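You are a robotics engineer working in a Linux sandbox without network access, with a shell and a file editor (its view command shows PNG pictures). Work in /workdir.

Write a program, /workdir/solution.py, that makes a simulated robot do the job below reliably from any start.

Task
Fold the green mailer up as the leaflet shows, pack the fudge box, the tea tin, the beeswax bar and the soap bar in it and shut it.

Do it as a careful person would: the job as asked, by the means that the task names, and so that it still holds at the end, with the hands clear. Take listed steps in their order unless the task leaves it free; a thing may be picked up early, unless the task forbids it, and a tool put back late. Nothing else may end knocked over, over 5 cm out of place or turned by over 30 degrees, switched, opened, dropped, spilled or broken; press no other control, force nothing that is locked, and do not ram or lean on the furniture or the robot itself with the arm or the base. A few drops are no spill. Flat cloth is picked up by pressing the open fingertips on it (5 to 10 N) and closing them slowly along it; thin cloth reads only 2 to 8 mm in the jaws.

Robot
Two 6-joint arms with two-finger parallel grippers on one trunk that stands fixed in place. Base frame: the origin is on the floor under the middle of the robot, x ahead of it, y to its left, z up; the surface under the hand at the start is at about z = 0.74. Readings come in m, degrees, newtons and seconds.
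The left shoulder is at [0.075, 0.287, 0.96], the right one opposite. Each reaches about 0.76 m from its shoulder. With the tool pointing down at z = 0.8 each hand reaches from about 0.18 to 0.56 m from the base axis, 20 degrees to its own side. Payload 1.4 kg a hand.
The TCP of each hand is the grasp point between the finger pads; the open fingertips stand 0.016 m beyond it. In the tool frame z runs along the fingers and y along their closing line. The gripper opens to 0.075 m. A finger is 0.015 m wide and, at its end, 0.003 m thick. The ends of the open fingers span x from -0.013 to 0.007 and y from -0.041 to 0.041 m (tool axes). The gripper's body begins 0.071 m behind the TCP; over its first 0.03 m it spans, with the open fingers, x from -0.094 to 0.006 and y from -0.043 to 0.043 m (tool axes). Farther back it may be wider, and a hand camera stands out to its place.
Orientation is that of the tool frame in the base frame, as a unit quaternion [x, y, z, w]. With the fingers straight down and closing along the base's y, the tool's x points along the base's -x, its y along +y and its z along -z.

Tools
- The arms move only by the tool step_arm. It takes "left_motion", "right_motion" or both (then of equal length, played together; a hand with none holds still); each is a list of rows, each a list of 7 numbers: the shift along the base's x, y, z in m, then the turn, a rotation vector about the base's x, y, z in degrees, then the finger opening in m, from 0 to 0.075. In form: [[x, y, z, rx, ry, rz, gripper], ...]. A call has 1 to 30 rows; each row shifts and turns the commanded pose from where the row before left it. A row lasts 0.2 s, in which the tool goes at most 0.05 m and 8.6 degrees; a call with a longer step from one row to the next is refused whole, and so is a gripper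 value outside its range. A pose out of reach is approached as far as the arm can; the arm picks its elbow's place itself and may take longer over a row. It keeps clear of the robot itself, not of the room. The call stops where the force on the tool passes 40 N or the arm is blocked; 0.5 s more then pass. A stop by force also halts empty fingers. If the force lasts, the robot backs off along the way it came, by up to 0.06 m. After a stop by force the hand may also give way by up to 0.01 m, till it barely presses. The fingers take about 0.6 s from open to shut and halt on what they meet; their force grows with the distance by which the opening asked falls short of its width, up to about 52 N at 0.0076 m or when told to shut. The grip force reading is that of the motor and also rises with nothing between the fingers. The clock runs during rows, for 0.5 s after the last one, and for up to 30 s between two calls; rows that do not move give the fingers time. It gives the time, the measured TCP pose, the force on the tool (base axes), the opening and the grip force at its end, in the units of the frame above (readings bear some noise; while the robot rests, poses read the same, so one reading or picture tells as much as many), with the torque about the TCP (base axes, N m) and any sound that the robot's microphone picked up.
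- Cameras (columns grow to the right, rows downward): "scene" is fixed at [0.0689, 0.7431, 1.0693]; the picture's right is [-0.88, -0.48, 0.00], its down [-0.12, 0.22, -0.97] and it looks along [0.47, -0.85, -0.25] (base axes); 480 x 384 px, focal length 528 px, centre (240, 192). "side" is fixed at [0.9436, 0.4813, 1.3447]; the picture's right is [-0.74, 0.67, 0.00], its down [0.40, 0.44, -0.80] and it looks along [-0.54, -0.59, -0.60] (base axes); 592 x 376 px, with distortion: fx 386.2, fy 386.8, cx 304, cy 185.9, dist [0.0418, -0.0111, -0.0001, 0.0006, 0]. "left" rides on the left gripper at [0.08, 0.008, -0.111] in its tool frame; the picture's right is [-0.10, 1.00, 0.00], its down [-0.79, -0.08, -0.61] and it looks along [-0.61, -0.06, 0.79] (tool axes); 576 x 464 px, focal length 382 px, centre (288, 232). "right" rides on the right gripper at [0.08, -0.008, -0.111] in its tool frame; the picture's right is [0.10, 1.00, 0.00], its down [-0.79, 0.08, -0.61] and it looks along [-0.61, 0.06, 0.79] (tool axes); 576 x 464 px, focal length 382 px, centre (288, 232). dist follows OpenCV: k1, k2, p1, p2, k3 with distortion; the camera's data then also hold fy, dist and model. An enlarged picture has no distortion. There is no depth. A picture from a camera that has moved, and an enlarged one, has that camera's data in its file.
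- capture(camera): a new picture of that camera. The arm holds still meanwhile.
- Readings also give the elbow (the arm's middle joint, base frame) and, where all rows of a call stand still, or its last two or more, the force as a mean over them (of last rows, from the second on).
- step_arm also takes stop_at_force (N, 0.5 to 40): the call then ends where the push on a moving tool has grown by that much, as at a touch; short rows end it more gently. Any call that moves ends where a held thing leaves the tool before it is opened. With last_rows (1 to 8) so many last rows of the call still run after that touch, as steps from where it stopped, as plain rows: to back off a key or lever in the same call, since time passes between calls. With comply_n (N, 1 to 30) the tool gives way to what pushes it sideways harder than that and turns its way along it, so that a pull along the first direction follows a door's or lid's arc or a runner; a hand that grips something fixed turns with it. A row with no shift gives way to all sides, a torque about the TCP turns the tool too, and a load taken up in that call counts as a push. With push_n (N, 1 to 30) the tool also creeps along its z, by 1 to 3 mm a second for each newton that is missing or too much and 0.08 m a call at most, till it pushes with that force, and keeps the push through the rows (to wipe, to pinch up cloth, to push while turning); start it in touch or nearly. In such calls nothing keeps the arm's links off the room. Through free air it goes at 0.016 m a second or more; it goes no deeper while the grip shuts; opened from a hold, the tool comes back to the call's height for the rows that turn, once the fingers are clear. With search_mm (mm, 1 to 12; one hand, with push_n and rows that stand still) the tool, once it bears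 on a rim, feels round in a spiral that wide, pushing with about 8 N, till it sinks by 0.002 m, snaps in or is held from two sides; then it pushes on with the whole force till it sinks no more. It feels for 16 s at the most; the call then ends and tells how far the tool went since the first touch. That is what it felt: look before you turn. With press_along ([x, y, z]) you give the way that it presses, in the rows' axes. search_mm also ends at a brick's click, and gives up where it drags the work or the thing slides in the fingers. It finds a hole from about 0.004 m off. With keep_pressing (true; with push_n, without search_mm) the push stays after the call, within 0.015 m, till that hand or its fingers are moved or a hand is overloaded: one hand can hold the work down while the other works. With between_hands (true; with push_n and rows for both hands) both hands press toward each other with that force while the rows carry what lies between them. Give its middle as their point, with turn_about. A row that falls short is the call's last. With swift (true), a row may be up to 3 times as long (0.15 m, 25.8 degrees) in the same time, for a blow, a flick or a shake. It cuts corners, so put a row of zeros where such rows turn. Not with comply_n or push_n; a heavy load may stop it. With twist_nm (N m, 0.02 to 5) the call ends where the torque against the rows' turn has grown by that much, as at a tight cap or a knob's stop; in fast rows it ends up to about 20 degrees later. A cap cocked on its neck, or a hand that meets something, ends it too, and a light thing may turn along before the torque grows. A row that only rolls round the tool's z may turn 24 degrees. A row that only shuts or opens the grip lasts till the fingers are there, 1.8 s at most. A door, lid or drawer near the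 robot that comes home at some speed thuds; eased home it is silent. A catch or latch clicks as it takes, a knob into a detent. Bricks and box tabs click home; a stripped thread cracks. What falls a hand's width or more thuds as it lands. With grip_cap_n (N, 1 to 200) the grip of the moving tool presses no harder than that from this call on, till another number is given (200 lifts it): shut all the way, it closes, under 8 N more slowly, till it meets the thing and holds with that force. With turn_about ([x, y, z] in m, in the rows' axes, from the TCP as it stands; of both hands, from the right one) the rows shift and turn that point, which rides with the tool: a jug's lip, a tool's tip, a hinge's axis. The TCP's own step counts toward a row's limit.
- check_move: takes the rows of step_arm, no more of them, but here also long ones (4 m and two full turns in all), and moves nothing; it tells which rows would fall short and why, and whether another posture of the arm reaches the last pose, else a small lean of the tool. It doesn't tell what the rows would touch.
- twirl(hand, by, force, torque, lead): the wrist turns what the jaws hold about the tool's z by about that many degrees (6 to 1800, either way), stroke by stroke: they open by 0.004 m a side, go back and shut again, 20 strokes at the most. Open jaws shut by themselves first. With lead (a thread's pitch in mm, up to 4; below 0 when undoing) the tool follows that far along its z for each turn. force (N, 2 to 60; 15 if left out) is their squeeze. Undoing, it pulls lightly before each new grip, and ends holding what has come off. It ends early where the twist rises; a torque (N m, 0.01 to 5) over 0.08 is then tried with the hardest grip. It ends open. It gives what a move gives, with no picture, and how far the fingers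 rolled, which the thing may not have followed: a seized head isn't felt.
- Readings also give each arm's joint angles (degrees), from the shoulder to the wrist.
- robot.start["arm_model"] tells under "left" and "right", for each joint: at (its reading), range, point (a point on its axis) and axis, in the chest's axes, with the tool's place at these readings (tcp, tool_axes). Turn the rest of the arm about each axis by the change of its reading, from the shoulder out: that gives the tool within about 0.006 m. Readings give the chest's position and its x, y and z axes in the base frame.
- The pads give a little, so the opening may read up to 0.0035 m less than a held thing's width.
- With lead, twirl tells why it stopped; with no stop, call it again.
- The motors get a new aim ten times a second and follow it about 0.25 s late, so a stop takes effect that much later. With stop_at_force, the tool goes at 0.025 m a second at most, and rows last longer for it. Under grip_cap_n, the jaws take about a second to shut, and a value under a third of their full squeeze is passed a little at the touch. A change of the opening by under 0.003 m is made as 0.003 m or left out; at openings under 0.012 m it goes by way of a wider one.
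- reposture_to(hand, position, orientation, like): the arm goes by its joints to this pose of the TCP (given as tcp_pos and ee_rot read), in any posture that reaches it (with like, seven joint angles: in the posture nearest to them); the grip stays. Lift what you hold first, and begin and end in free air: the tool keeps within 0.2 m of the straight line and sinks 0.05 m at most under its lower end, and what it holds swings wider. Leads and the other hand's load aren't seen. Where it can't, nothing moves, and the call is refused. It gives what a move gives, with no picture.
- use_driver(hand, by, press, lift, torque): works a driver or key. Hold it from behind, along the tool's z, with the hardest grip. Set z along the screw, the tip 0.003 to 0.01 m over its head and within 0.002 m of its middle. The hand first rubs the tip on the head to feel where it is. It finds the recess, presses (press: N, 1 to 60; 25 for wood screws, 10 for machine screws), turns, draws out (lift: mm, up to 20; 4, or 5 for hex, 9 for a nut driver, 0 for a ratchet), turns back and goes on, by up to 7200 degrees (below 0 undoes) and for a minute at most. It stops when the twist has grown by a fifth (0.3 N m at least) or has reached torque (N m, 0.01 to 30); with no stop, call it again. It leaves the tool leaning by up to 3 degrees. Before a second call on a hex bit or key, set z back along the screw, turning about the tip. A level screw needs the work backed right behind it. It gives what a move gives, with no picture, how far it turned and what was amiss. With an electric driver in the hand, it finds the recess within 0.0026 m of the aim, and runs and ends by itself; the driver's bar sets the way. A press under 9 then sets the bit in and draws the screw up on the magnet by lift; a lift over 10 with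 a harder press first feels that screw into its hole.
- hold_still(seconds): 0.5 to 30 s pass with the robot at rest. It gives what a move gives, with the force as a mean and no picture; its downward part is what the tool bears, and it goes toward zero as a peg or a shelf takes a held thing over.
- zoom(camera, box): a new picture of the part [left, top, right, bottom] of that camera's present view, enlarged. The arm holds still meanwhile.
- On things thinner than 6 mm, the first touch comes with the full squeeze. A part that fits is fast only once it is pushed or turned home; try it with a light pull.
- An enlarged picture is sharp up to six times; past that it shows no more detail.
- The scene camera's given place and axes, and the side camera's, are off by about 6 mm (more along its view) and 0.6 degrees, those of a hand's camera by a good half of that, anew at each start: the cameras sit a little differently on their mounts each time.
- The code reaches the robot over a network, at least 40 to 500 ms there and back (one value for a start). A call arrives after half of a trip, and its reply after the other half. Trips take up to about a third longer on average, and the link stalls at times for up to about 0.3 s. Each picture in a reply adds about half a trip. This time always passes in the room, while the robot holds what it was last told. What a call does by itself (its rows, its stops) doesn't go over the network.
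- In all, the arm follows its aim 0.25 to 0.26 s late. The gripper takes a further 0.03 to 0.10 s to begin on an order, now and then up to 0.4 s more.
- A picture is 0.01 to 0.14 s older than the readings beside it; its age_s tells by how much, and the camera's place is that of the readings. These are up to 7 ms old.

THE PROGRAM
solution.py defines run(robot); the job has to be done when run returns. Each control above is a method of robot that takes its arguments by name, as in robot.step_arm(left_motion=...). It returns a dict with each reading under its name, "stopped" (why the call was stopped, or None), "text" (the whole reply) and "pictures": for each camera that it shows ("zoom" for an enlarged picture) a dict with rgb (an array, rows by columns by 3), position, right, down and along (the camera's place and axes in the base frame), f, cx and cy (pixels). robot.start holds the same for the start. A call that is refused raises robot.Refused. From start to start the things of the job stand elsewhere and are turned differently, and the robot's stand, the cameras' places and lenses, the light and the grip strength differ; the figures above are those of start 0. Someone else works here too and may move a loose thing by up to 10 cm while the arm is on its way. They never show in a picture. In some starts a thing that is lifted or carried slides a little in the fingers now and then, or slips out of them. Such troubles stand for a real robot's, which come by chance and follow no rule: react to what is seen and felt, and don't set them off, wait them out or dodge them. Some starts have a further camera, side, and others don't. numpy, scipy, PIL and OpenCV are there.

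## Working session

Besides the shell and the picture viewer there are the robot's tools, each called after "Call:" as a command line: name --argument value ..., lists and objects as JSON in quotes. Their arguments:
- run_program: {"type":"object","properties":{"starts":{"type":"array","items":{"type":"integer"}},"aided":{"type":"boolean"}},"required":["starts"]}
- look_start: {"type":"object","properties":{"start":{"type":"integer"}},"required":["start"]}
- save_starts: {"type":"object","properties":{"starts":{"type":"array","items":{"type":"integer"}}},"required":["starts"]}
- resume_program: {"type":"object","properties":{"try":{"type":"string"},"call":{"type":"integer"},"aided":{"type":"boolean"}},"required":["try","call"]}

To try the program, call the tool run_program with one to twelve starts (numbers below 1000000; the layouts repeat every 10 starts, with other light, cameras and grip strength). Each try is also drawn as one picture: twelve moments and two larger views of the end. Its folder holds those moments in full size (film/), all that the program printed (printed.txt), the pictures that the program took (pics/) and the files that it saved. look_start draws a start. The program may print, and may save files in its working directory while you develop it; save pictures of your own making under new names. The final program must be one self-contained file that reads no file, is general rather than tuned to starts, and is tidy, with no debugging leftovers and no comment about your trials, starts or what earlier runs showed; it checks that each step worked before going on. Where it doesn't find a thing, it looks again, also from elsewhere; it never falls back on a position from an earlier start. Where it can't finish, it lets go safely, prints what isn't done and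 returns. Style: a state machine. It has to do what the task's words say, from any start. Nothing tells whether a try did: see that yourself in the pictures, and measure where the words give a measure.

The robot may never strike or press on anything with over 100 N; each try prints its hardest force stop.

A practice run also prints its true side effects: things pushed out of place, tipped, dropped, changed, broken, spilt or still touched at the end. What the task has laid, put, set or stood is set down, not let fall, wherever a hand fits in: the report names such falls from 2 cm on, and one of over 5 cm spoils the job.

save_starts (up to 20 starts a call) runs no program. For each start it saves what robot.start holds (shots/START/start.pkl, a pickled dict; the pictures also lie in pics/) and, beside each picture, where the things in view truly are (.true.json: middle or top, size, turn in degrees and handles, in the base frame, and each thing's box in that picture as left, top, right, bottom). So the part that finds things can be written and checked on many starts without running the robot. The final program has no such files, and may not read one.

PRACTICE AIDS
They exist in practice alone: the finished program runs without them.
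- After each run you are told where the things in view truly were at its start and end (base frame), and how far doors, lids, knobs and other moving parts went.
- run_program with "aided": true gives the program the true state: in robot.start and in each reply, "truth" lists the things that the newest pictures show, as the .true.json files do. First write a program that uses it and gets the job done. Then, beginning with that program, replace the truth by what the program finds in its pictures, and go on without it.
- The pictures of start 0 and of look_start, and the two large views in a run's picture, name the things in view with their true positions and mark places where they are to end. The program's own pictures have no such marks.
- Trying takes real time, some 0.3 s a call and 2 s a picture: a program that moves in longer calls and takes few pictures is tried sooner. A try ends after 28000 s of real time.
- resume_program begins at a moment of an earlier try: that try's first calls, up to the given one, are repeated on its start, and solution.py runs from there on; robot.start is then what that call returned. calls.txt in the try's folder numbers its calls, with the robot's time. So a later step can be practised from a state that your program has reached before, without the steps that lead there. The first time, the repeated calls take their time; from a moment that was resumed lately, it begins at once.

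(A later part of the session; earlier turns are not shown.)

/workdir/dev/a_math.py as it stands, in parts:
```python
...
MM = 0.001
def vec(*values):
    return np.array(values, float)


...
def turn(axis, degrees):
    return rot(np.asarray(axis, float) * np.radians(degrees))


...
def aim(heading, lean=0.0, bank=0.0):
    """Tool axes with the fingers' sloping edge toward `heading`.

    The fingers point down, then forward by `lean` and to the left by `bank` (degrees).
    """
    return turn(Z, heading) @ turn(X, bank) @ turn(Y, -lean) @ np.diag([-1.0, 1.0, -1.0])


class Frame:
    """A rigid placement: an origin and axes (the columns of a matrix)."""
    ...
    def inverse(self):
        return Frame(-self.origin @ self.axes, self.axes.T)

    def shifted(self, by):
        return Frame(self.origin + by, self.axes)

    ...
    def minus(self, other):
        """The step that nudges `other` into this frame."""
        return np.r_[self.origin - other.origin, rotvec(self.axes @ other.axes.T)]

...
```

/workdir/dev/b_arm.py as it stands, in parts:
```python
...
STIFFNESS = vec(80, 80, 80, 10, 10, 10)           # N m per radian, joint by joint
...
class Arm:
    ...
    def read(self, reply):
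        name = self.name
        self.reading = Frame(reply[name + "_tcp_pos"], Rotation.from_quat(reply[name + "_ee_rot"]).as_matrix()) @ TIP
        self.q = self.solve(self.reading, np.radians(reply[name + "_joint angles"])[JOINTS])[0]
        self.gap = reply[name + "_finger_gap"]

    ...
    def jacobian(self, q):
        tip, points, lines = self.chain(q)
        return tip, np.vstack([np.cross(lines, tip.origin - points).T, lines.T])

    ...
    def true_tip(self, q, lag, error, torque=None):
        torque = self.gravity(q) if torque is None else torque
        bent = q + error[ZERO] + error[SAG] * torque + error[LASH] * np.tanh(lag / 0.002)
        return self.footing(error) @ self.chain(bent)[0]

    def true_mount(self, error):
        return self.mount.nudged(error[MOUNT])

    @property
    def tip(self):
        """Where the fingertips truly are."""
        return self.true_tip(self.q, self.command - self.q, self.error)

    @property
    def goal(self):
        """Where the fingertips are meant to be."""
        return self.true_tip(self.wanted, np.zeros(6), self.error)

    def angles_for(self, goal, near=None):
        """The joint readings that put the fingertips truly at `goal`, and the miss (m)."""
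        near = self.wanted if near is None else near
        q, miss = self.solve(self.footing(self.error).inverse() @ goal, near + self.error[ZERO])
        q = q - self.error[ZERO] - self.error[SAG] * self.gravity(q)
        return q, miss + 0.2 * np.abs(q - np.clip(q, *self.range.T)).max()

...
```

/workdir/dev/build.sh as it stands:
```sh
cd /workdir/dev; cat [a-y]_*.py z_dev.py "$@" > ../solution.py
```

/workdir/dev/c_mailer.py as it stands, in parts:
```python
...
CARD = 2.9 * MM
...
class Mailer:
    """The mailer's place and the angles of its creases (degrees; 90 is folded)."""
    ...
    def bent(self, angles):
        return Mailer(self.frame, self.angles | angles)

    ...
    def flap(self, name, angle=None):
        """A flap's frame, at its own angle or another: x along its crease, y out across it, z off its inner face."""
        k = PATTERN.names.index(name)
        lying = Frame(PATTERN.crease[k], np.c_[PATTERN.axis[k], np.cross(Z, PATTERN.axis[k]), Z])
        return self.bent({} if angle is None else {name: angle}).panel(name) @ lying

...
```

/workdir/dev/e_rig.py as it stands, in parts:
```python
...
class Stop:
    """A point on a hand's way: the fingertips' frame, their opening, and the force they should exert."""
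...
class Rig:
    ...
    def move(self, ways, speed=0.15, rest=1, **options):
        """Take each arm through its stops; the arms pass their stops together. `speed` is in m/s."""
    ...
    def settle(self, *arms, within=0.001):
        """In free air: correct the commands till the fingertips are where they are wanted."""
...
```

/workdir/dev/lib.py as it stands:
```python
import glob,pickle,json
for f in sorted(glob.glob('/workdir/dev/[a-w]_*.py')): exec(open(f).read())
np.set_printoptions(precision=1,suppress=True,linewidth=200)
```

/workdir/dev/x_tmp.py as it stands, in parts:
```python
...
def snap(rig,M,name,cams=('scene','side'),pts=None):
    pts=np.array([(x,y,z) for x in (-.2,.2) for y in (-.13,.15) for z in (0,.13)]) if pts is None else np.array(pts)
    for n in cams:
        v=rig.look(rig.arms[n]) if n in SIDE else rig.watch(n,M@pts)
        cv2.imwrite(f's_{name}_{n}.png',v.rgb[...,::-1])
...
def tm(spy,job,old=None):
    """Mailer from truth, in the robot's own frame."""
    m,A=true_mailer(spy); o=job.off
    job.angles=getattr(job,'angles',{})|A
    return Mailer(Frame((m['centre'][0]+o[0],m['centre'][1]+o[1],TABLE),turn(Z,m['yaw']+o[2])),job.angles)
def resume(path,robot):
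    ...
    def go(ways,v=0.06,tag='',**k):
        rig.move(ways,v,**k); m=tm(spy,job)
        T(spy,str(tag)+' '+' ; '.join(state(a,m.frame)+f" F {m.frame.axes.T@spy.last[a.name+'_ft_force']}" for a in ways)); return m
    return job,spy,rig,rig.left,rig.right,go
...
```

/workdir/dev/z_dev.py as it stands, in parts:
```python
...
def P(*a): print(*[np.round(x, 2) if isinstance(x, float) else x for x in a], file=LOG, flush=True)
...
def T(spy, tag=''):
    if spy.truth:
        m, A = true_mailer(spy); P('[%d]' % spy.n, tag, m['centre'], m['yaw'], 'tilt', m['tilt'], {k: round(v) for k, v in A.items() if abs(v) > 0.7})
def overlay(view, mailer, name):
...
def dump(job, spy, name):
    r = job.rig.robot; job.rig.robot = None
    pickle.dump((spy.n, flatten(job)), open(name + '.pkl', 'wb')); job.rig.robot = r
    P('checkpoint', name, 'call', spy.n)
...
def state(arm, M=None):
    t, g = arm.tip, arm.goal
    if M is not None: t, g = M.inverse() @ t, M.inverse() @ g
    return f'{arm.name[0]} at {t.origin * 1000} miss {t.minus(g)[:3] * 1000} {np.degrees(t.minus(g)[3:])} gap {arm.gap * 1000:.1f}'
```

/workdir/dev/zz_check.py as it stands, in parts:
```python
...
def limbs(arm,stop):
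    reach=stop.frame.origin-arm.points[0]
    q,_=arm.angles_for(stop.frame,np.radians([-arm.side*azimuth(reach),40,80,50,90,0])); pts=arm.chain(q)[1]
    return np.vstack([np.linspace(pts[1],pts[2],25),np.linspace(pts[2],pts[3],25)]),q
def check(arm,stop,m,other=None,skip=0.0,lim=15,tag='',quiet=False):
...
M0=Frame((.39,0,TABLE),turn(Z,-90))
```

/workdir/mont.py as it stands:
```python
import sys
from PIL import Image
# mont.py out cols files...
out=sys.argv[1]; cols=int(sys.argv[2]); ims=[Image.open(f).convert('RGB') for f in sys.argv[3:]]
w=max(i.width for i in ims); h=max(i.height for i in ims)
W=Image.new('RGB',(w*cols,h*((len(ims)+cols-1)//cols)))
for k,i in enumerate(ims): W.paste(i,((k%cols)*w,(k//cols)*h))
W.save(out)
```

View /tmp/leaf.png

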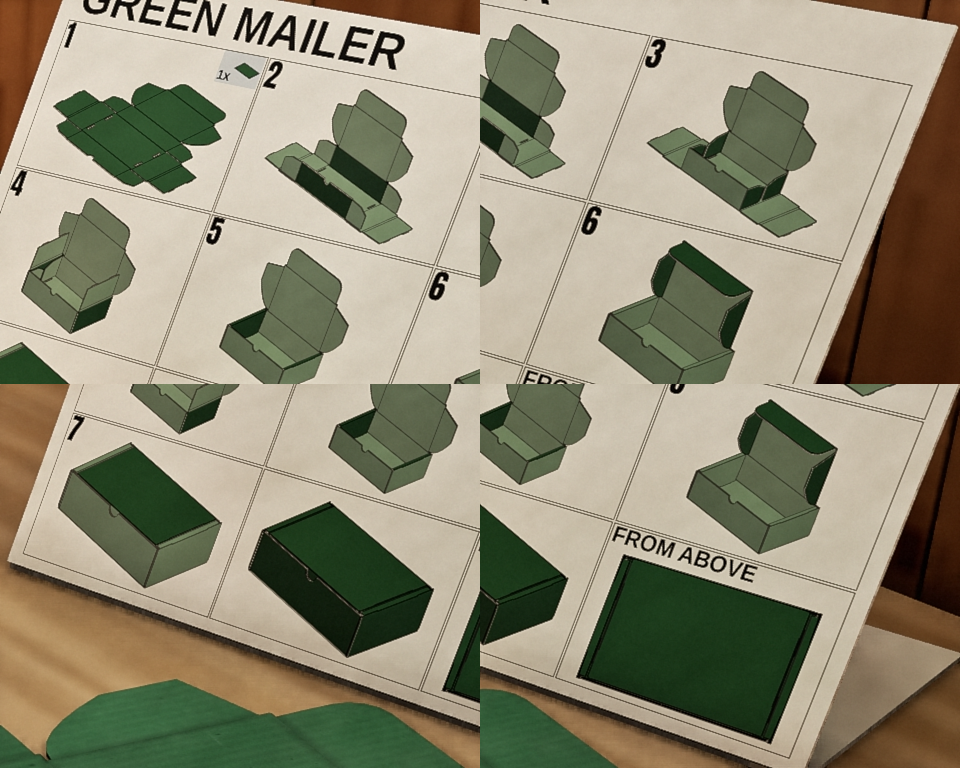

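```bash
cd /workdir/dev; cat >> x_tmp.py <<'EOF'
def hand(m,name,s,r,th,b,hd,lean,gap,side=1,up=0,f=(0,0),down=0,off=0):
    """side=1: outer finger's inner tip edge on the flap's outer face; 0: centred."""
    base,F=m.flap(name,0),m.flap(name,th); A=base.axes@turn(X,-b); T_=A@aim(hd,lean)
    p=F@vec(s*MM,r*MM,-side*CARD/2)+up*MM*Z
    return Stop(Frame(p-side*A[:,1]*gap/2-abs(side)*T_[:,0]*0.006*np.sign(lean)+off,T_),gap,F.axes@vec(0,-f[0],f[1])-down*Z)
def holder(arm,M,u,v,z,hd,lean,bank,push=0):
    A=aim(90+hd,lean,bank)
    return Stop(M@Frame(vec(u,v,z)*MM-A[:,0]*0.006*np.sign(lean),A),0,-push*Z)
EOF
cat > /tmp/c1.py <<'EOF'
exec(open('/workdir/dev/zz_check.py').read())
m=Mailer(M0)
for u,v,hd,lean,bank in [(-30,160,-30,28,0),(-50,160,-30,28,0),(-40,155,-30,30,0)]:
    check(L,holder(L,M0,u,v,3,hd,lean,bank),m,skip=.02,tag='hold')
H=holder(L,M0,-40,155,3,-30,30,0)
for lean in (15,20,25):
  for th,b,r,g in ((0,20,53,.05),(35,20,53,.05),(15,45,42,.04),(45,45,30,.03)):
    check(R,hand(m,'right wing',-197,r,th,b,180,lean,g),m.bent({'right wing':th}),H,skip=.01,tag=f'{lean} {th} {b}')
print()
for H in (holder(L,M0,-20,0,3,-90,20,30),holder(L,M0,-20,0,3,-90,10,35),holder(L,M0,-20,-10,3,-60,25,25)):
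  check(L,H,m.bent({'back':122,'right wing':15}),skip=.02,tag='hold2')
H=holder(L,M0,-20,0,3,-90,10,35)
for bk,w,lean,v,r in ((0,50,20,185,20),(15,45,15,185,20),(30,40,10,180,18),(50,30,0,178,16),(70,25,-10,175,14),(90,20,-20,175,14),(105,15,-20,175,14),(122,15,-20,175,14),(90,0,-20,175,14),(90,0,-20,175,70)):
    mm=m.bent({'back':bk,'right wing':w}); st=hand(mm,'right wing',-v,r,w,90-w,180,lean,.006,side=0)
    check(R,st,mm,H,skip=.06,tag=f'{bk} {w}'); print('      ',np.degrees(limbs(R,st)[1]))
print(np.degrees(R.range).T)
EOF
python3 /tmp/c1.py
```

```text
hold       slack    16 body  237 table   55 other   99  []
hold       slack    20 body  237 table   55 other   99  []
hold       slack    24 body  230 table   50 other   99  []
15 0 20    slack    -4 body  288 table   58 other   79  [(7, 'right wing', 'finger')]
15 35 20   slack    -8 body  290 table   89 other   66  [(8, 'right wing', 'finger')]
15 15 45   slack     7 body  288 table   40 other  110  [(-1, 'right wing', 'finger')]
15 45 45   slack     7 body  288 table   47 other   95  [(0, 'right wing', 'finger')]
20 0 20    slack    11 body  278 table   56 other   79  [(7, 'right wing', 'finger')]
20 35 20   slack     8 body  279 table   87 other   66  [(7, 'right wing', 'finger')]
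20 15 45   slack    20 body  278 table   38 other  109  [(-1, 'right wing', 'finger')]
20 45 45   slack    20 body  278 table   46 other   93  [(0, 'right wing', 'finger')]
25 0 20    slack    22 body  270 table   54 other   79  [(6, 'right wing', 'finger')]
25 35 20   slack    19 body  270 table   84 other   66  [(7, 'right wing', 'finger')]
25 15 45   slack    30 body  270 table   37 other  108  [(-1, 'right wing', 'finger')]
25 45 45   slack    30 body  270 table   44 other   92  [(0, 'right wing', 'finger')]

hold2      slack    50 body  106 table   38 other   99  [(0, 'lid', 'rail'), (9, 'tuck', 'wrist'), (13, 'floor', 'finger')]
hold2      slack    56 body   87 table   34 other   99  [(8, 'lid', 'rail'), (13, 'floor', 'finger')]
hold2      slack    57 body   88 table   42 other   99  [(-1, 'lid', 'rail'), (6, 'tuck', 'wrist'), (14, 'floor', 'finger')]
0 50       slack    26 body  261 table   36 other   91  []
       [ 8.1 59.2 76.2 14.2 56.6 24.8]
15 45      slack    41 body  242 table   50 other   96  []
       [ 6.8 51.3 90.8 -2.5 51.1 21.6]
30 40      slack    43 body  222 table   41 other  107  []
       [  5.9  45.3 103.8 -18.7  45.4  17.6]
50 30      slack    31 body  218 table   32 other  117  []
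       [  4.2  41.6 110.9 -26.7  33.3   5. ]
70 25      slack    29 body  212 table   35 other  101  [(11, 'right wing', 'finger')]
       [  5.1  33.8 120.3 -27.4  30.7 -13.7]
90 20      slack    31 body  207 table   47 other   95  [(3, 'right wing', 'finger')]
       [  7.2  24.6 131.8 -27.8  33.3 -33.6]
105 15     slack    29 body  160 table   29 other   88  [(3, 'right wing', 'finger')]
       [  7.3  24.2 143.7 -46.4  30.8 -42.8]
122 15     slack     2 body   85 table    6 other   82  [(3, 'right wing', 'finger'), (5, 'right inner', 'cam')]
       [  8.9  36.5 156.8 -86.2  33.2 -45.7]
90 0       slack    19 body  245 table   47 other  116  [(3, 'right wing', 'finger')]
       [  4.7  36.4 103.   28.   20.5 -76.5]
90 0       slack    18 body  245 table   47 other  165  []
       [ -3.4  41.2  94.   53.9  20.3 -99.8]
[[-148.  -88.    2.  -88.    2. -118.]
 [ 173.  118.  175.   88.  178.  118.]]
```

```bash
cd /workdir/dev; cat >> x_tmp.py <<'EOF'
def hold(rig,arm,M,u,v,hd,lean,bank,push=22,via=70):
    h=lambda z,p=0:holder(arm,M,u,v,z,hd,lean,bank,p)
    rig.move({arm:[h(via),h(12)]},0.2); rig.settle(arm,within=.003)
    rig.move({arm:[h(3,3),h(3,push)]},0.06)
def unhold(rig,arm,up=0.05):
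    g=arm.goal; rig.move({arm:[Stop(g),Stop(g.shifted(.01*Z))]},0.08,rest=0); rig.move({arm:Stop(g.shifted(up*Z))},0.2,rest=0)
def fr_lift(rig,go,arm,m,name,s,r,hd,lean,Fr,angles,Ft,b=20,gap=.05,via=70,v=.06):
    off=np.zeros(3); m=m.bent({name:0})
    lf=lambda th,dr=0,**k:hand(m,name,s,r+dr,th,b,hd,lean,gap,off=off,**k)
    rig.move({arm:[lf(0,7,up=via),lf(0,7,up=20),lf(0,7,up=8)]},0.15); rig.settle(arm,within=.002)
    rig.move({arm:[lf(0,7,down=2)]},0.03); off=(arm.tip.origin-arm.goal.origin)*Z
    rig.move({arm:[lf(0,-4,down=2),lf(0,-4,f=(3,0),down=3)]},0.04); off=off+arm.tip.origin-lf(0).frame.origin; P('off',off*1000)
    go({arm:[lf(0,f=(Fr,0),down=4)]},0.04)
    for part in angles: mm=go({arm:[lf(a,f=(Fr,Ft*min(1,a/12))) for a in part]},v)
    a=part[-1]
    return go({arm:[lf(a,f=(0,0)),lf(a,10)]},v)
EOF
cat > e6.py <<'EOF'
def run(robot):
    job,spy,rig,L,R,go=resume('020*/cal',robot); m=tm(spy,job); M=m.frame
    hold(rig,L,M,-40,155,-30,30,0)
    m=fr_lift(rig,go,R,m,'right wing',-197,53.1,180,22,7,[(4,8,12),(18,24),(30,36)],1.8)
    snap(rig,M,'a',('right',))
    w=m.angles['right wing']
    hk=lambda th,r,b,g=.04,**k:hand(m,'right wing',-197,r,th,b,180,22,g,**k)
    go({R:[hk(30,66,30),hk(4,64,45,up=3)]},0.1); rig.settle(R,within=.002)
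    go({R:[hk(4,44,45,up=2)]},0.05)
    m=go({R:[hk(15,42,45),hk(30,36,45),hk(45,26,45,f=(0,2))]},0.05)
    st=hand(m,'right wing',-185,20,48,42,180,20,.006,side=0)
    m=go({R:[st]},0.05,rest=4)
    snap(rig,M,'b',('right','side'))
    unhold(rig,L); hold(rig,L,M,-20,0,-90,10,35)
    dump(job,spy,'wing')
    for bk,w,lean,v,r in ((15,45,15,185,20),(30,40,10,180,18),(50,30,0,178,16),(70,25,-10,175,14),(90,22,-15,175,14),(105,22,-18,175,14),(120,22,-18,175,14),(105,22,-18,175,14),(90,22,-15,175,14)):
        mm=m.bent({'back':bk,'right wing':w,'lid':0}); go({R:hand(mm,'right wing',-v,r,w,90-w,180,lean,.006,side=0)},0.08,tag=bk)
        if bk==120: snap(rig,M,'c',('side','scene'))
    go({R:Stop(R.goal,.06)},rest=5)
    snap(rig,M,'d',('side','scene'))
    dump(job,spy,'back')
EOF
sh build.sh e6.py
```

```text
(no output)
```

Call:
resume_program --try "020_start0" --call 107 --aided true

```text
start 0: the program crashed; ended at 266 s after 29 calls; force stops 0; side effects: gift mailer is still touched; picture: runs/025_start0/film.png
truly, at the start (base frame, m): green mailer middle [0.453, 0.0, 0.741], turned -147.0 degrees; fudge box middle [0.4, 0.282, 0.749], turned -10.0 degrees; green mailer inside top [0.455, -0.003, 0.743], turned -147.0 degrees; tea tin middle [0.587, 0.245, 0.749], turned 179.0 degrees; beeswax bar middle [0.386, -0.454, 0.748], turned -100.0 degrees; soap bar middle [0.293, -0.324, 0.749], turned 179.0 degrees; green mailer right back ear middle [0.393, -0.154, 0.741], turned to 0.0 degrees (shut 90.0, open 0.0); green mailer right lid wing middle [0.459, -0.23, 0.741], turned to 0.0 degrees (shut 90.0, open 0.0); green mailer right inner wall middle [0.278, -0.114, 0.741], turned to 0.0 degrees (shut 90.0, open 0.0); green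 mailer right wall top middle [0.306, -0.095, 0.741], turned to 0.0 degrees (shut 90.0, open 0.0); green mailer right front ear middle [0.287, 0.007, 0.741], turned to -0.0 degrees (shut 90.0, open 0.0); green mailer right outer wall middle [0.335, -0.076, 0.741], turned to 0.0 degrees (shut 90.0, open 0.0); green mailer front wall middle [0.399, 0.082, 0.741], turned to 0.0 degrees (shut 90.0, open 0.0); green mailer back wall middle [0.506, -0.082, 0.741], turned to -0.0 degrees (shut 90.0, open 0.0); green mailer lid middle [0.559, -0.162, 0.741], turned to 0.0 degrees (shut 90.0, open 0.0); green mailer tuck flap middle [0.61, -0.24, 0.741], turned to -0.0 degrees (shut 90.0, open 0.0)
truly, at the end (base frame, m): green mailer middle [0.384, -0.028, 0.741], turned -91.0 degrees; fudge box middle [0.4, 0.282, 0.749], turned -10.0 degrees; green mailer inside top [0.388, -0.028, 0.743], turned -91.0 degrees; tea tin middle [0.587, 0.245, 0.749], turned 179.0 degrees; beeswax bar middle [0.386, -0.454, 0.748], turned -100.0 degrees; soap bar middle [0.289, -0.339, 0.749], turned 159.0 degrees; green mailer front wall middle [0.286, -0.026, 0.742], turned to 0.0 degrees (shut 90.0, open 0.0); green mailer right outer wall middle [0.381, -0.168, 0.741], turned to 0.0 degrees (shut 90.0, open 0.0); green mailer back wall middle [0.482, -0.03, 0.742], turned to 0.0 degrees (shut 90.0, open 0.0); green mailer right wall top middle [0.381, -0.203, 0.741], turned to -0.0 degrees (shut 90.0, open 0.0); green mailer right back ear middle [0.478, -0.165, 0.742], turned to 1.3 degrees (shut 90.0, open 0.0); green mailer left outer wall middle [0.386, 0.112, 0.742], turned to 0.0 degrees (shut 90.0, open 0.0); green mailer right inner wall middle [0.38, -0.237, 0.742], turned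 to 0.0 degrees (shut 90.0, open 0.0); green mailer left front ear middle [0.289, 0.108, 0.742], turned to 0.1 degrees (shut 90.0, open 0.0); green mailer left wall top middle [0.386, 0.147, 0.742], turned to -0.0 degrees (shut 90.0, open 0.0); green mailer left back ear middle [0.483, 0.105, 0.742], turned to 0.0 degrees (shut 90.0, open 0.0)
truly, parts that move: green mailer right back ear turns from 90 (shut) to 0 (open) degrees: 0 at the start, 0 to 1.4 on the way, 1.3 at the end; green mailer right lid wing turns from 90 (shut) to 0 (open) degrees: 0 at the start, 0 to 15 on the way, 0.1 at the end; green mailer right inner wall turns from 90 (shut) to 0 (open) degrees: 0 at the start, 0 to 0 on the way, 0 at the end; green mailer right wall top turns from 90 (shut) to 0 (open) degrees: 0 at the start, 0 to 0 on the way, -0 at the end; green mailer right front ear turns from 90 (shut) to 0 (open) degrees: -0 at the start, -0 to -0 on the way, 0 at the end; green mailer right outer wall turns from 90 (shut) to 0 (open) degrees: 0 at the start, 0 to 0 on the way, 0 at the end; green mailer front wall turns from 90 (shut) to 0 (open) degrees: 0 at the start, 0 to 0 on the way, 0 at the end; green mailer back wall turns from 90 (shut) to 0 (open) degrees: -0 at the start, -0 to -0 on the way, 0 at the end
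Traceback (most recent call last):
  File "solution.py", line 993, in run
    mm=m.bent({'back':bk,'right wing':w,'lid':0}); go({R:hand(mm,'right wing',-v,r,w,90-w,180,lean,.006,side=0)},0.08,tag=bk)
                                                   ~~^^^^^^^^^^^^^^^^^^^^^^^^^^^^^^^^^^^^^^^^^^^^^^^^^^^^^^^^^^^^^^^^^^^^^^^^
  File "solution.py", line 885, in go
    rig.move(ways,v,**k); m=tm(spy,job)
    ~~~~~~~~^^^^^^^^^^^^
  File "solution.py", line 609, in move
    raise Trouble(f"the {arm.name} hand cannot reach {stop.frame.origin.round(3)}")
<run_path>.Trouble: the right hand cannot reach [ 0.4 -0.1  0.8]
```

```bash
cd /workdir; cat runs/025*/log.txt
```

```text
off [-2.8  1.   4.3]
[114]  r at [125.1 199.   15.7] miss [-1.5 -0.6  0.8] [ 0.5 -0.3  0.4] gap 50.4 F [4.8 3.7 2.3] [0.383, -0.028, 0.742] -91.0 tilt 0 {'right back ear': 1}
[115]  r at [124.2 198.4  21.9] miss [-1.6 -1.2 -4.1] [-0.1 -0.3  0.3] gap 50.6 F [ 5.9  0.7 -3.2] [0.383, -0.028, 0.742] -91.0 tilt 0 {'right wing': 8, 'right back ear': 1}
[116]  r at [122.6 198.1  28.8] miss [-0.  -1.5 -7.8] [-0.3 -0.2  0.5] gap 50.6 F [ 6.3  1.  -2.5] [0.383, -0.028, 0.742] -91.0 tilt 0 {'right wing': 15, 'right back ear': 1}
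[117]  r at [ 80.8 183.4  39.9] miss [-36.6 -16.2  -6.5] [-1.7  3.7  4. ] gap 50.0 F [ 1.8 -6.1 -1.6] [0.383, -0.028, 0.742] -91.0 tilt 0 {'right back ear': 1}
[118]  r at [123.7 198.8  50.8] miss [-1.7 -0.8 -1.5] [-0.1  0.1  0. ] gap 50.0 F [-1.3  8.4 -2.5] [0.383, -0.028, 0.742] -91.0 tilt 0 {'right back ear': 1}
[120]  r at [149.  202.1  25.2] miss [ 0.4 -0.3  2.1] [ 0.4 -0.4 -0.2] gap 39.9 F [ 0.6 -0.3  1.6] [0.383, -0.028, 0.742] -91.0 tilt 0 {'right back ear': 1}
[122]  r at [137.4 204.7  22.6] miss [8.7 2.2 1.9] [ 0.2 -0.2 -0.7] gap 39.9 F [ 2.9 -0.1  3.6] [0.383, -0.028, 0.742] -91.0 tilt 0 {'right back ear': 1}
[123]  r at [ 99.2 203.4  39.6] miss [-4.9  1.   5.2] [0.7 0.7 0.6] gap 39.9 F [ 0.5  2.9 -2.1] [0.383, -0.028, 0.742] -91.0 tilt 0 {'right back ear': 1}
[124]  r at [107.8 185.4  18.4] miss [-2.8  0.6  2.2] [0.1 0.3 0.2] gap 6.1 F [-0.3  3.7 -2.1] [0.383, -0.028, 0.742] -91.0 tilt 0 {'right back ear': 1}
checkpoint wing call 130
[131] 15 r at [109.9 176.5  43.8] miss [-1.4 -0.7 -1.9] [-0.2  0.2  0.1] gap 6.1 F [-0.6  5.4 -4.1] [0.383, -0.028, 0.741] -91.0 tilt 0 {'right back ear': 1}
[132] 30 r at [110.  159.2  65.1] miss [-1.   0.4 -3.1] [-0.4  0.   0.1] gap 6.1 F [-0.   7.1 -3.1] [0.383, -0.028, 0.741] -91.0 tilt 0 {'right back ear': 1}
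[133] 50 r at [109.6 131.   89.6] miss [-1.4 -0.9 -2.3] [-0.5 -0.2 -0.1] gap 6.1 F [ 0.1  2.9 -1.7] [0.383, -0.028, 0.741] -91.0 tilt 0 {'right back ear': 1}
[134] 70 r at [112.1  98.3 104.2] miss [ 2.2  1.3 -1.1] [-0.2 -0.1 -0.1] gap 6.1 F [ 0.1  3.4 -2. ] [0.384, -0.028, 0.741] -91.0 tilt 0 {'right back ear': 1}
[135] 90 r at [110.8  61.6 109.9] miss [ 0.6  1.4 -0. ] [ 0.2 -0.1 -0.1] gap 6.1 F [ 0.8  2.6 -2.2] [0.384, -0.028, 0.741] -91.0 tilt 0 {'right back ear': 1}
[136] 105 r at [112.1  32.7 100.5] miss [ 1.9  0.4 -4.4] [-0.8 -0.1 -0.3] gap 6.1 F [ 0.9 -0.7  2.6] [0.384, -0.028, 0.741] -91.0 tilt 0 {'right back ear': 1}
```

```bash
cd /workdir/dev; python3 - <<'EOF'
s=open('b_arm.py').read()
s=s.replace('''    def angles_for(self''','''    @property
    def push(self):
        """The force that the fingertips exert, judged by how far the joints stay behind."""
        levers = self.jacobian(self.q)[1][:3].T / STIFFNESS[:, None]
        return self.force + np.linalg.lstsq(levers, self.wanted - self.q, rcond=None)[0]

    def angles_for(self''')
open('b_arm.py','w').write(s)
s=open('x_tmp.py').read()
s=s.replace('''f" F {m.frame.axes.T@spy.last[a.name+'_ft_force']}"''','''f" F {-m.frame.axes.T@spy.last[a.name+'_ft_force']} P {m.frame.axes.T@a.push}"''')
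open('x_tmp.py','w').write(s)
s=open('z_dev.py').read()
s=s.replace('''{np.degrees(t.minus(g)[3:])} gap {arm.gap * 1000:.1f}''','''r{np.degrees(np.linalg.norm(t.minus(g)[3:])):.0f} g{arm.gap * 1000:.1f}''')
s=s.replace('''m['centre'], m['yaw'], 'tilt', m['tilt'], {k: round(v) for k, v in A.items() if abs(v) > 0.7})''','''[round(c*1000) for c in m['centre']], m['yaw'], m['tilt'] or '', ' '.join(f"{k.replace('right ','R').replace('left ','L')}={v:.0f}" for k, v in A.items() if abs(v) > 1.5))''')
open('z_dev.py','w').write(s)
EOF
cat > e6.py <<'EOF'
def run(robot):
    job,spy,rig,L,R,go=resume('020*/cal',robot); m=tm(spy,job); M=m.frame
    hold(rig,L,M,-40,170,-30,30,0,25)
    m=fr_lift(rig,go,R,m,'right wing',-197,53.1,180,22,12,[(3,6),(9,12),(18,),(24,),(30,),(36,),(44,)],3)
    unhold(rig,L); rig.move({R:Stop(R.goal.shifted(.06*Z))},0.2)
    hold(rig,L,M,0,10,-90,30,0,28)
    m=fr_lift(rig,go,R,m,'front',-28,63,180,-15,16,[(3,6),(9,12),(18,),(24,),(30,),(36,)],3.5)
EOF
sh build.sh e6.py; cat > /tmp/c1.py <<'EOF'
exec(open('/workdir/dev/zz_check.py').read())
m=Mailer(M0)
H=holder(L,M0,0,10,3,-90,30,0); check(L,H,m,skip=.02)
for s in (-28,28):
  for hd,lean in ((180,-15),(0,15),(0,0),(180,0),(180,15),(0,-15)):
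    st=hand(m,'front',s,63,0,20,hd,lean,.05); print(st.frame.origin*1000,st.frame.axes[:,0],st.frame.axes[:,2]); check(R,st,m,H,skip=.01,tag=f'{s} {hd} {lean}')
EOF
python3 /tmp/c1.py
```

```text
           slack    49 body  188 table   50 other   99  []
[283.5 -22.2 750. ] [-0.1  1.   0.2] [ 0.3  0.3 -0.9]
-28 180 -15 slack  -109 body   39 table   37 other   46  [(5, 'front', 'finger')]
[283.5 -22.2 750. ] [ 0.1 -1.  -0.2] [ 0.3  0.3 -0.9]
-28 0 15   slack    44 body   31 table   58 other   46  [(8, 'front', 'finger')]
[284.  -28.  748.6] [ 0. -1.  0.] [ 0.3  0.  -0.9]
-28 0 0    slack    59 body   39 table   61 other   44  [(8, 'front', 'finger')]
[284.  -28.  748.6] [0. 1. 0.] [ 0.3  0.  -0.9]
-28 180 0  slack  -137 body   39 table   61 other   45  [(8, 'front', 'finger')]
[283.5 -33.8 750. ] [ 0.1  1.  -0.2] [ 0.3 -0.3 -0.9]
-28 180 15 slack  -171 body   31 table   58 other   43  [(8, 'front', 'finger')]
[283.5 -33.8 750. ] [-0.1 -1.   0.2] [ 0.3 -0.3 -0.9]
-28 0 -15  slack    47 body   39 table   37 other   38  [(5, 'front', 'finger')]
[283.5  33.8 750. ] [-0.1  1.   0.2] [ 0.3  0.3 -0.9]
28 180 -15 slack  -132 body   39 table   37 other   42  [(5, 'front', 'finger')]
[283.5  33.8 750. ] [ 0.1 -1.  -0.2] [ 0.3  0.3 -0.9]
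28 0 15    slack    58 body   31 table   58 other   43  [(8, 'front', 'finger')]
[284.   28.  748.6] [ 0. -1.  0.] [ 0.3  0.  -0.9]
28 0 0     slack    50 body   39 table   61 other   44  [(8, 'front', 'finger')]
[284.   28.  748.6] [0. 1. 0.] [ 0.3  0.  -0.9]
28 180 0   slack  -157 body   39 table   61 other   44  [(8, 'front', 'finger')]
[283.5  22.2 750. ] [ 0.1  1.  -0.2] [ 0.3 -0.3 -0.9]
28 180 15  slack  -188 body   31 table   58 other   43  [(8, 'front', 'finger')]
[283.5  22.2 750. ] [-0.1 -1.   0.2] [ 0.3 -0.3 -0.9]
28 0 -15   slack    29 body   39 table   37 other   43  [(5, 'front', 'finger')]
```

```bash
cd /workdir/dev; sed -i "s/'front',-28,63,180,-15,16/'front',-28,63,0,0,16/" e6.py; sh build.sh e6.py
```

```text
(no output)
```

Call:
resume_program --try "020_start0" --call 107 --aided true

```text
start 0: the program crashed; ended at 255 s after 22 calls; force stops 0; side effects: gift mailer is still touched; picture: runs/026_start0/film.png
truly, at the start (base frame, m): green mailer middle [0.453, 0.0, 0.741], turned -147.0 degrees; fudge box middle [0.4, 0.282, 0.749], turned -10.0 degrees; green mailer inside top [0.455, -0.003, 0.743], turned -147.0 degrees; tea tin middle [0.587, 0.245, 0.749], turned 179.0 degrees; beeswax bar middle [0.386, -0.454, 0.748], turned -100.0 degrees; soap bar middle [0.293, -0.324, 0.749], turned 179.0 degrees; green mailer right back ear middle [0.393, -0.154, 0.741], turned to 0.0 degrees (shut 90.0, open 0.0); green mailer right lid wing middle [0.459, -0.23, 0.741], turned to 0.0 degrees (shut 90.0, open 0.0); green mailer right inner wall middle [0.278, -0.114, 0.741], turned to 0.0 degrees (shut 90.0, open 0.0); green mailer right wall top middle [0.306, -0.095, 0.741], turned to 0.0 degrees (shut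 90.0, open 0.0); green mailer right front ear middle [0.287, 0.007, 0.741], turned to -0.0 degrees (shut 90.0, open 0.0); green mailer right outer wall middle [0.335, -0.076, 0.741], turned to 0.0 degrees (shut 90.0, open 0.0); green mailer front wall middle [0.399, 0.082, 0.741], turned to 0.0 degrees (shut 90.0, open 0.0); green mailer back wall middle [0.506, -0.082, 0.741], turned to -0.0 degrees (shut 90.0, open 0.0); green mailer lid middle [0.559, -0.162, 0.741], turned to 0.0 degrees (shut 90.0, open 0.0); green mailer tuck flap middle [0.61, -0.24, 0.741], turned to -0.0 degrees (shut 90.0, open 0.0)
truly, at the end (base frame, m): green mailer middle [0.384, -0.028, 0.741], turned -91.0 degrees; fudge box middle [0.4, 0.282, 0.749], turned -10.0 degrees; green mailer inside top [0.388, -0.028, 0.743], turned -91.0 degrees; tea tin middle [0.587, 0.245, 0.749], turned 179.0 degrees; beeswax bar middle [0.386, -0.454, 0.748], turned -100.0 degrees; soap bar middle [0.289, -0.339, 0.749], turned 159.0 degrees; green mailer back wall middle [0.482, -0.03, 0.742], turned to 0.0 degrees (shut 90.0, open 0.0); green mailer front wall middle [0.286, -0.027, 0.742], turned to 0.0 degrees (shut 90.0, open 0.0); green mailer left outer wall middle [0.386, 0.112, 0.742], turned to 0.0 degrees (shut 90.0, open 0.0); green mailer right back ear middle [0.478, -0.165, 0.742], turned to 1.3 degrees (shut 90.0, open 0.0); green mailer right outer wall middle [0.381, -0.168, 0.742], turned to 0.0 degrees (shut 90.0, open 0.0); green mailer left back ear middle [0.483, 0.105, 0.742], turned to 0.0 degrees (shut 90.0, open 0.0); green mailer left front ear middle [0.289, 0.108, 0.742], turned to 0.1 degrees (shut 90.0, open 0.0); green mailer left wall top middle [0.387, 0.147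, 0.742], turned to -0.0 degrees (shut 90.0, open 0.0); green mailer right wall top middle [0.381, -0.203, 0.742], turned to -0.0 degrees (shut 90.0, open 0.0); green mailer right front ear middle [0.285, -0.162, 0.742], turned to 0.0 degrees (shut 90.0, open 0.0)
truly, parts that move: green mailer right back ear turns from 90 (shut) to 0 (open) degrees: 0 at the start, 0 to 1.4 on the way, 1.3 at the end; green mailer right lid wing turns from 90 (shut) to 0 (open) degrees: 0 at the start, 0 to 16.6 on the way, 1.3 at the end; green mailer right inner wall turns from 90 (shut) to 0 (open) degrees: 0 at the start, 0 to 0 on the way, 0 at the end; green mailer right wall top turns from 90 (shut) to 0 (open) degrees: 0 at the start, 0 to 0 on the way, -0 at the end; green mailer right front ear turns from 90 (shut) to 0 (open) degrees: -0 at the start, -0 to -0 on the way, 0 at the end; green mailer right outer wall turns from 90 (shut) to 0 (open) degrees: 0 at the start, 0 to 0 on the way, 0 at the end; green mailer front wall turns from 90 (shut) to 0 (open) degrees: 0 at the start, 0 to 0 on the way, 0 at the end; green mailer back wall turns from 90 (shut) to 0 (open) degrees: -0 at the start, -0 to -0 on the way, 0 at the end
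Traceback (most recent call last):
  File "solution.py", line 989, in run
    m=fr_lift(rig,go,R,m,'front',-28,63,0,0,16,[(3,6),(9,12),(18,),(24,),(30,),(36,)],3.5)
  File "solution.py", line 922, in fr_lift
    rig.move({arm:[lf(0,7,up=via),lf(0,7,up=20),lf(0,7,up=8)]},0.15); rig.settle(arm,within=.002)
    ~~~~~~~~^^^^^^^^^^^^^^^^^^^^^^^^^^^^^^^^^^^^^^^^^^^^^^^^^^^^^^^^
  File "solution.py", line 625, in move
    self.send(rows, **options)
    ~~~~~~~~~^^^^^^^^^^^^^^^^^
  File "solution.py", line 596, in send
    raise Trouble(f"the arm stopped short: {reply['stopped'] or 'out of reach'}")
<run_path>.Trouble: the arm stopped short: out of reach
```

```bash
cd /workdir; cat runs/026*/log.txt
```

```text
off [-1.4 -0.8  4.3]
[115]  r at [122.4 199.   15.9] miss [-6.  -2.1  1.1] r1 g50.8 F [-9.3 -4.9 -1.9] P [-11.7   0.3  -3.7] [383, -28, 742] -91.0  
[116]  r at [122.2 198.9  15.6] miss [-6.1 -2.2 -4.8] r1 g50.8 F [-9.5 -0.2  2.1] P [-11.   -0.5   2. ] [383, -28, 742] -91.0  
[117]  r at [121.1 198.9  23. ] miss [-6.5 -2.2 -2.9] r1 g50.8 F [-9.7  0.5  2.7] P [-11.2  -0.5   1.7] [383, -28, 742] -91.0  Rwing=8
[118]  r at [120.8 199.   26.6] miss [-5.5 -2.  -4.7] r1 g50.8 F [-10.9   1.4   2.1] P [-11.3  -0.2   0.6] [383, -28, 742] -91.0  Rwing=13
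[119]  r at [119.9 198.7  28.3] miss [-4.5 -2.4 -8.2] r1 g51.0 F [-10.2  -4.2   2.1] P [-10.6  -0.9   0.4] [383, -28, 742] -91.0  Rwing=14
[120]  r at [119.3 198.4  30.2] miss [ -2.7  -2.6 -11.4] r1 g50.8 F [-11.3  -0.6   1.7] P [-10.1  -1.1  -0.2] [383, -28, 742] -91.0  Rwing=17
[121]  r at [ 52.9 171.7  38.8] miss [-66.3 -29.4  -7.5] r10 g50.0 F [ 2.1 -6.5  2. ] P [0.2 1.  1.1] [383, -28, 742] -91.0  
[122]  r at [ 55.  168.5  39.4] miss [-59.5 -32.5 -12.8] r11 g50.0 F [ 1.5 -4.7  3.1] P [ 0.9  1.5 -0.3] [383, -28, 742] -91.0  
[123]  r at [117.5 199.5  55.3] miss [-4.2 -1.6 -3.8] r0 g50.0 F [ 0.6 -1.2  2.5] P [ 0.6 -0.3  1. ] [383, -28, 742] -91.0  
   [129] right hand out of reach, approached as far as the arm can: row 9 (row 9: the arm would meet the other arm; short by 0.017 m and 5.0 degrees) | the left forearm leant on something, up to 20 N
```

```bash
cd /workdir/dev; cat >> x_tmp.py <<'EOF'
def tipzoom(rig,arm,name,w=40):
    c=arm.true_mount(arm.error).inverse()@np.array([(0,s*arm.gap/2,0) for s in (1,-1)])
    low=np.argmin((arm.tip@np.array([(0,s*arm.gap/2,0) for s in (1,-1)]))[:,2]); pic=rig.robot.start['pictures'][arm.name]
    x,y=c[low,:2]/c[low,2]*382+[288,232]
    r=rig.robot.zoom(camera=arm.name,box=[int(x-w),int(y-w*.8),int(x+w),int(y+w*.8)])['pictures']['zoom']
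    cv2.imwrite(f'z_{name}.png',r['rgb'][...,::-1])
EOF
cat > e6.py <<'EOF'
def run(robot):
    job,spy,rig,L,R,go=resume('020*/cal',robot); m=tm(spy,job); M=m.frame
    n=[0]
    def goz(ways,v=.06,**k):
        m=go(ways,v,**k); n[0]+=1; tipzoom(rig,R,f'{n[0]:02d}'); return m
    hold(rig,L,M,-40,170,-30,30,0,25)
    m=fr_lift(rig,goz,R,m,'right wing',-205,53.1,180,24,10,[(3,6),(9,12),(18,),(24,),(30,)],3.5)
    unhold(rig,L); rig.move({R:Stop(R.goal.shifted(.06*Z))},0.2)
    hold(rig,L,M,-20,30,-90,35,-5,28)
    m=fr_lift(rig,goz,R,m,'front',-28,63,0,0,14,[(3,6),(9,12),(18,),(24,),(30,)],3.5)
EOF
sh build.sh e6.py
```

```text
(no output)
```

Call:
resume_program --try "020_start0" --call 107 --aided true

```text
start 0: the program crashed; ended at 232 s after 10 calls; force stops 0; side effects: gift mailer lid is still touched; gift mailer right dust is still touched; picture: runs/027_start0/film.png
truly, at the start (base frame, m): green mailer middle [0.453, 0.0, 0.741], turned -147.0 degrees; fudge box middle [0.4, 0.282, 0.749], turned -10.0 degrees; green mailer inside top [0.455, -0.003, 0.743], turned -147.0 degrees; tea tin middle [0.587, 0.245, 0.749], turned 179.0 degrees; beeswax bar middle [0.386, -0.454, 0.748], turned -100.0 degrees; soap bar middle [0.293, -0.324, 0.749], turned 179.0 degrees; green mailer right back ear middle [0.393, -0.154, 0.741], turned to 0.0 degrees (shut 90.0, open 0.0); green mailer right lid wing middle [0.459, -0.23, 0.741], turned to 0.0 degrees (shut 90.0, open 0.0); green mailer right inner wall middle [0.278, -0.114, 0.741], turned to 0.0 degrees (shut 90.0, open 0.0); green mailer right wall top middle [0.306, -0.095, 0.741], turned to 0.0 degrees (shut 90.0, open 0.0); green mailer right front ear middle [0.287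, 0.007, 0.741], turned to -0.0 degrees (shut 90.0, open 0.0); green mailer right outer wall middle [0.335, -0.076, 0.741], turned to 0.0 degrees (shut 90.0, open 0.0); green mailer front wall middle [0.399, 0.082, 0.741], turned to 0.0 degrees (shut 90.0, open 0.0); green mailer back wall middle [0.506, -0.082, 0.741], turned to -0.0 degrees (shut 90.0, open 0.0); green mailer lid middle [0.559, -0.162, 0.741], turned to 0.0 degrees (shut 90.0, open 0.0); green mailer tuck flap middle [0.61, -0.24, 0.741], turned to -0.0 degrees (shut 90.0, open 0.0)
truly, at the end (base frame, m): green mailer middle [0.383, -0.028, 0.742], turned -91.0 degrees; fudge box middle [0.4, 0.282, 0.749], turned -10.0 degrees; green mailer inside top [0.387, -0.028, 0.743], turned -91.0 degrees; tea tin middle [0.587, 0.245, 0.749], turned 179.0 degrees; beeswax bar middle [0.386, -0.454, 0.748], turned -100.0 degrees; soap bar middle [0.289, -0.339, 0.749], turned 159.0 degrees; green mailer right lid wing middle [0.577, -0.152, 0.741], turned to 0.0 degrees (shut 90.0, open 0.0); green mailer lid middle [0.577, -0.031, 0.741], turned to 0.0 degrees (shut 90.0, open 0.0); green mailer back wall middle [0.481, -0.03, 0.741], turned to -0.0 degrees (shut 90.0, open 0.0); green mailer left lid wing middle [0.581, 0.089, 0.742], turned to 0.1 degrees (shut 90.0, open 0.0); green mailer right back ear middle [0.477, -0.164, 0.742], turned to 1.3 degrees (shut 90.0, open 0.0); green mailer left back ear middle [0.482, 0.105, 0.742], turned to 0.0 degrees (shut 90.0, open 0.0); green mailer tuck flap middle [0.67, -0.033, 0.741], turned to 0.0 degrees (shut 90.0, open 0.0); green mailer left outer wall middle [0.385, 0.112, 0.741], turned to 0.0 degrees (shut 90.0, open 0.0); green mailer right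 outer wall middle [0.381, -0.168, 0.742], turned to -0.0 degrees (shut 90.0, open 0.0); green mailer right wall top middle [0.38, -0.203, 0.742], turned to 0.0 degrees (shut 90.0, open 0.0)
truly, parts that move: green mailer right back ear turns from 90 (shut) to 0 (open) degrees: 0 at the start, 0 to 1.4 on the way, 1.3 at the end; green mailer right lid wing turns from 90 (shut) to 0 (open) degrees: 0 at the start, 0 to 0 on the way, 0 at the end; green mailer right inner wall turns from 90 (shut) to 0 (open) degrees: 0 at the start, 0 to 0 on the way, 0 at the end; green mailer right wall top turns from 90 (shut) to 0 (open) degrees: 0 at the start, 0 to 0 on the way, 0 at the end; green mailer right front ear turns from 90 (shut) to 0 (open) degrees: -0 at the start, -0 to -0 on the way, 0 at the end; green mailer right outer wall turns from 90 (shut) to 0 (open) degrees: 0 at the start, 0 to 0 on the way, -0 at the end; green mailer front wall turns from 90 (shut) to 0 (open) degrees: 0 at the start, 0 to 0 on the way, 0 at the end; green mailer back wall turns from 90 (shut) to 0 (open) degrees: -0 at the start, -0 to -0 on the way, -0 at the end
Traceback (most recent call last):
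  File "solution.py", line 995, in run
    m=fr_lift(rig,goz,R,m,'right wing',-205,53.1,180,24,10,[(3,6),(9,12),(18,),(24,),(30,)],3.5)
  File "solution.py", line 925, in fr_lift
    go({arm:[lf(0,f=(Fr,0),down=4)]},0.04)
    ~~^^^^^^^^^^^^^^^^^^^^^^^^^^^^^^^^^^^^
  File "solution.py", line 993, in goz
    m=go(ways,v,**k); n[0]+=1; tipzoom(rig,R,f'{n[0]:02d}'); return m
                               ~~~~~~~^^^^^^^^^^^^^^^^^^^^^
  File "solution.py", line 931, in tipzoom
    low=np.argmin((arm.tip@np.array([(0,s*arm.gap/2,0) for s in (1,-1)]))[:,2]); pic=rig.robot.start['pictures'][arm.name]
                                                                                     ~~~~~~~~~~~~~~~~~~~~~~~~~~~^^^^^^^^^^
KeyError: 'right'
```

```bash
cd /workdir; cat runs/027*/log.txt; python3 mont.py /tmp/m.png 4 runs/027*/z_*.png
```

```text
off [-0.5  1.3  4.7]
[117]  r at [123.3 208.6  16.1] miss [-3.1 -1.2  0.7] r0 g50.6 F [-6.4 -3.8 -2.3] P [-10.    0.2  -3.7] [383, -28, 742] -91.0  Traceback (most recent call last):
  File "/workdir/mont.py", line 4, in <module>
    out=sys.argv[1]; cols=int(sys.argv[2]); ims=[Image.open(f).convert('RGB') for f in sys.argv[3:]]
                                                 ~~~~~~~~~~^^^
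    fp = builtins.open(filename, "rb")
FileNotFoundError: [Errno 2] No such file or directory: 'runs/027*/z_*.png'
```

View /tmp/m.png

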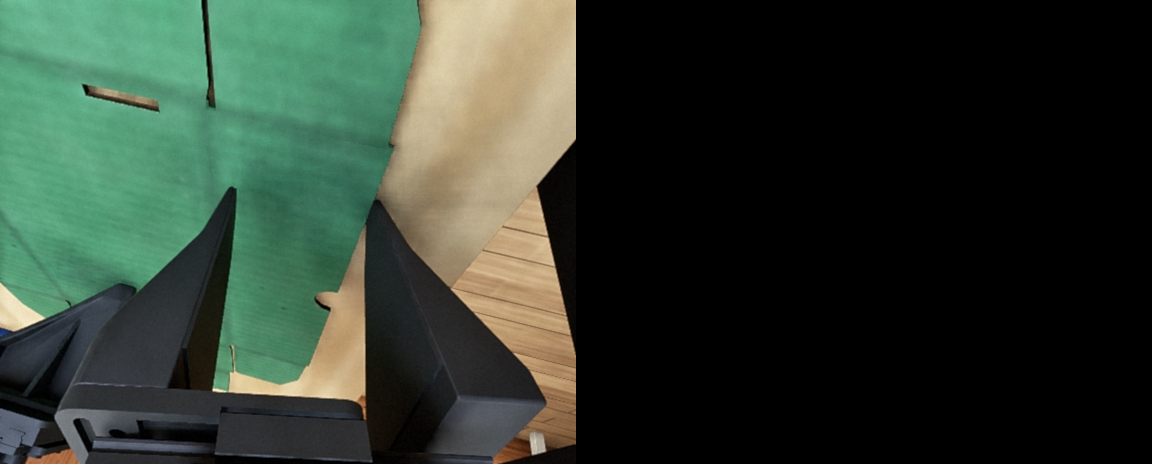

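```bash
cd /workdir/dev; sed -i "s/; pic=rig.robot.start\['pictures'\]\[arm.name\]//" x_tmp.py; cat > zzz_wrap.py <<'EOF'
_run=run
def run(robot):
    try: _run(robot)
    except Exception: P(traceback.format_exc()[-600:])
EOF
echo 'cd /workdir/dev; cat [a-y]_*.py z_dev.py "$@" zzz_wrap.py > ../solution.py' > build.sh; sh build.sh e6.py; cat > /workdir/log <<'EOF'
#!/bin/sh
d=$(ls -d /workdir/runs/* | tail -1); echo $d; cat $d/log.txt
EOF
chmod +x /workdir/log
```

```text
(no output)
```

Call:
resume_program --try "020_start0" --call 107 --aided true

```text
start 0: the program ran to its end; ended at 284 s after 49 calls; force stops 0; side effects: gift mailer is still touched; picture: runs/028_start0/film.png
truly, at the start (base frame, m): green mailer middle [0.453, 0.0, 0.741], turned -147.0 degrees; fudge box middle [0.4, 0.282, 0.749], turned -10.0 degrees; green mailer inside top [0.455, -0.003, 0.743], turned -147.0 degrees; tea tin middle [0.587, 0.245, 0.749], turned 179.0 degrees; beeswax bar middle [0.386, -0.454, 0.748], turned -100.0 degrees; soap bar middle [0.293, -0.324, 0.749], turned 179.0 degrees; green mailer right back ear middle [0.393, -0.154, 0.741], turned to 0.0 degrees (shut 90.0, open 0.0); green mailer right lid wing middle [0.459, -0.23, 0.741], turned to 0.0 degrees (shut 90.0, open 0.0); green mailer right inner wall middle [0.278, -0.114, 0.741], turned to 0.0 degrees (shut 90.0, open 0.0); green mailer right wall top middle [0.306, -0.095, 0.741], turned to 0.0 degrees (shut 90.0, open 0.0); green mailer right front ear middle [0.287, 0.007, 0.741], turned to -0.0 degrees (shut 90.0, open 0.0); green mailer right outer wall middle [0.335, -0.076, 0.741], turned to 0.0 degrees (shut 90.0, open 0.0); green mailer front wall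 middle [0.399, 0.082, 0.741], turned to 0.0 degrees (shut 90.0, open 0.0); green mailer back wall middle [0.506, -0.082, 0.741], turned to -0.0 degrees (shut 90.0, open 0.0); green mailer lid middle [0.559, -0.162, 0.741], turned to 0.0 degrees (shut 90.0, open 0.0); green mailer tuck flap middle [0.61, -0.24, 0.741], turned to -0.0 degrees (shut 90.0, open 0.0)
truly, at the end (base frame, m): green mailer middle [0.39, -0.028, 0.741], turned -89.0 degrees; fudge box middle [0.4, 0.282, 0.749], turned -10.0 degrees; green mailer inside top [0.394, -0.028, 0.743], turned -89.0 degrees; tea tin middle [0.587, 0.245, 0.749], turned 179.0 degrees; soap bar middle [0.289, -0.339, 0.749], turned 159.0 degrees; green mailer front wall middle [0.292, -0.029, 0.742], turned to 0.0 degrees (shut 90.0, open 0.0); green mailer back wall middle [0.488, -0.027, 0.742], turned to 0.0 degrees (shut 90.0, open 0.0); green mailer left outer wall middle [0.389, 0.112, 0.742], turned to 0.0 degrees (shut 90.0, open 0.0); green mailer right front ear middle [0.295, -0.164, 0.742], turned to 0.0 degrees (shut 90.0, open 0.0); green mailer left back ear middle [0.486, 0.108, 0.742], turned to 0.1 degrees (shut 90.0, open 0.0); green mailer left wall top middle [0.388, 0.147, 0.742], turned to -0.0 degrees (shut 90.0, open 0.0); green mailer left front ear middle [0.292, 0.106, 0.742], turned to 0.1 degrees (shut 90.0, open 0.0); green mailer lid middle [0.585, -0.026, 0.742], turned to -0.0 degrees (shut 90.0, open 0.0); green mailer right outer wall middle [0.392, -0.168, 0.742], turned to 0.1 degrees (shut 90.0, open 0.0); green mailer right back ear middle [0.488, -0.162, 0.742], turned to 1.1 degrees (shut 90.0, open 0.0); green mailer left inner wall middle [0.388, 0.181, 0.742], turned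 to 0.0 degrees (shut 90.0, open 0.0)
truly, parts that move: green mailer right back ear turns from 90 (shut) to 0 (open) degrees: 0 at the start, 0 to 1.4 on the way, 1.1 at the end; green mailer right lid wing turns from 90 (shut) to 0 (open) degrees: 0 at the start, 0 to 19.5 on the way, 4.2 at the end; green mailer right inner wall turns from 90 (shut) to 0 (open) degrees: 0 at the start, 0 to 0 on the way, 0 at the end; green mailer right wall top turns from 90 (shut) to 0 (open) degrees: 0 at the start, 0 to 0 on the way, -0 at the end; green mailer right front ear turns from 90 (shut) to 0 (open) degrees: -0 at the start, -0 to -0 on the way, 0 at the end; green mailer right outer wall turns from 90 (shut) to 0 (open) degrees: 0 at the start, 0 to 0.1 on the way, 0.1 at the end; green mailer front wall turns from 90 (shut) to 0 (open) degrees: 0 at the start, 0 to 6 on the way, 0 at the end; green mailer back wall turns from 90 (shut) to 0 (open) degrees: -0 at the start, -0 to -0 on the way, 0 at the end
```

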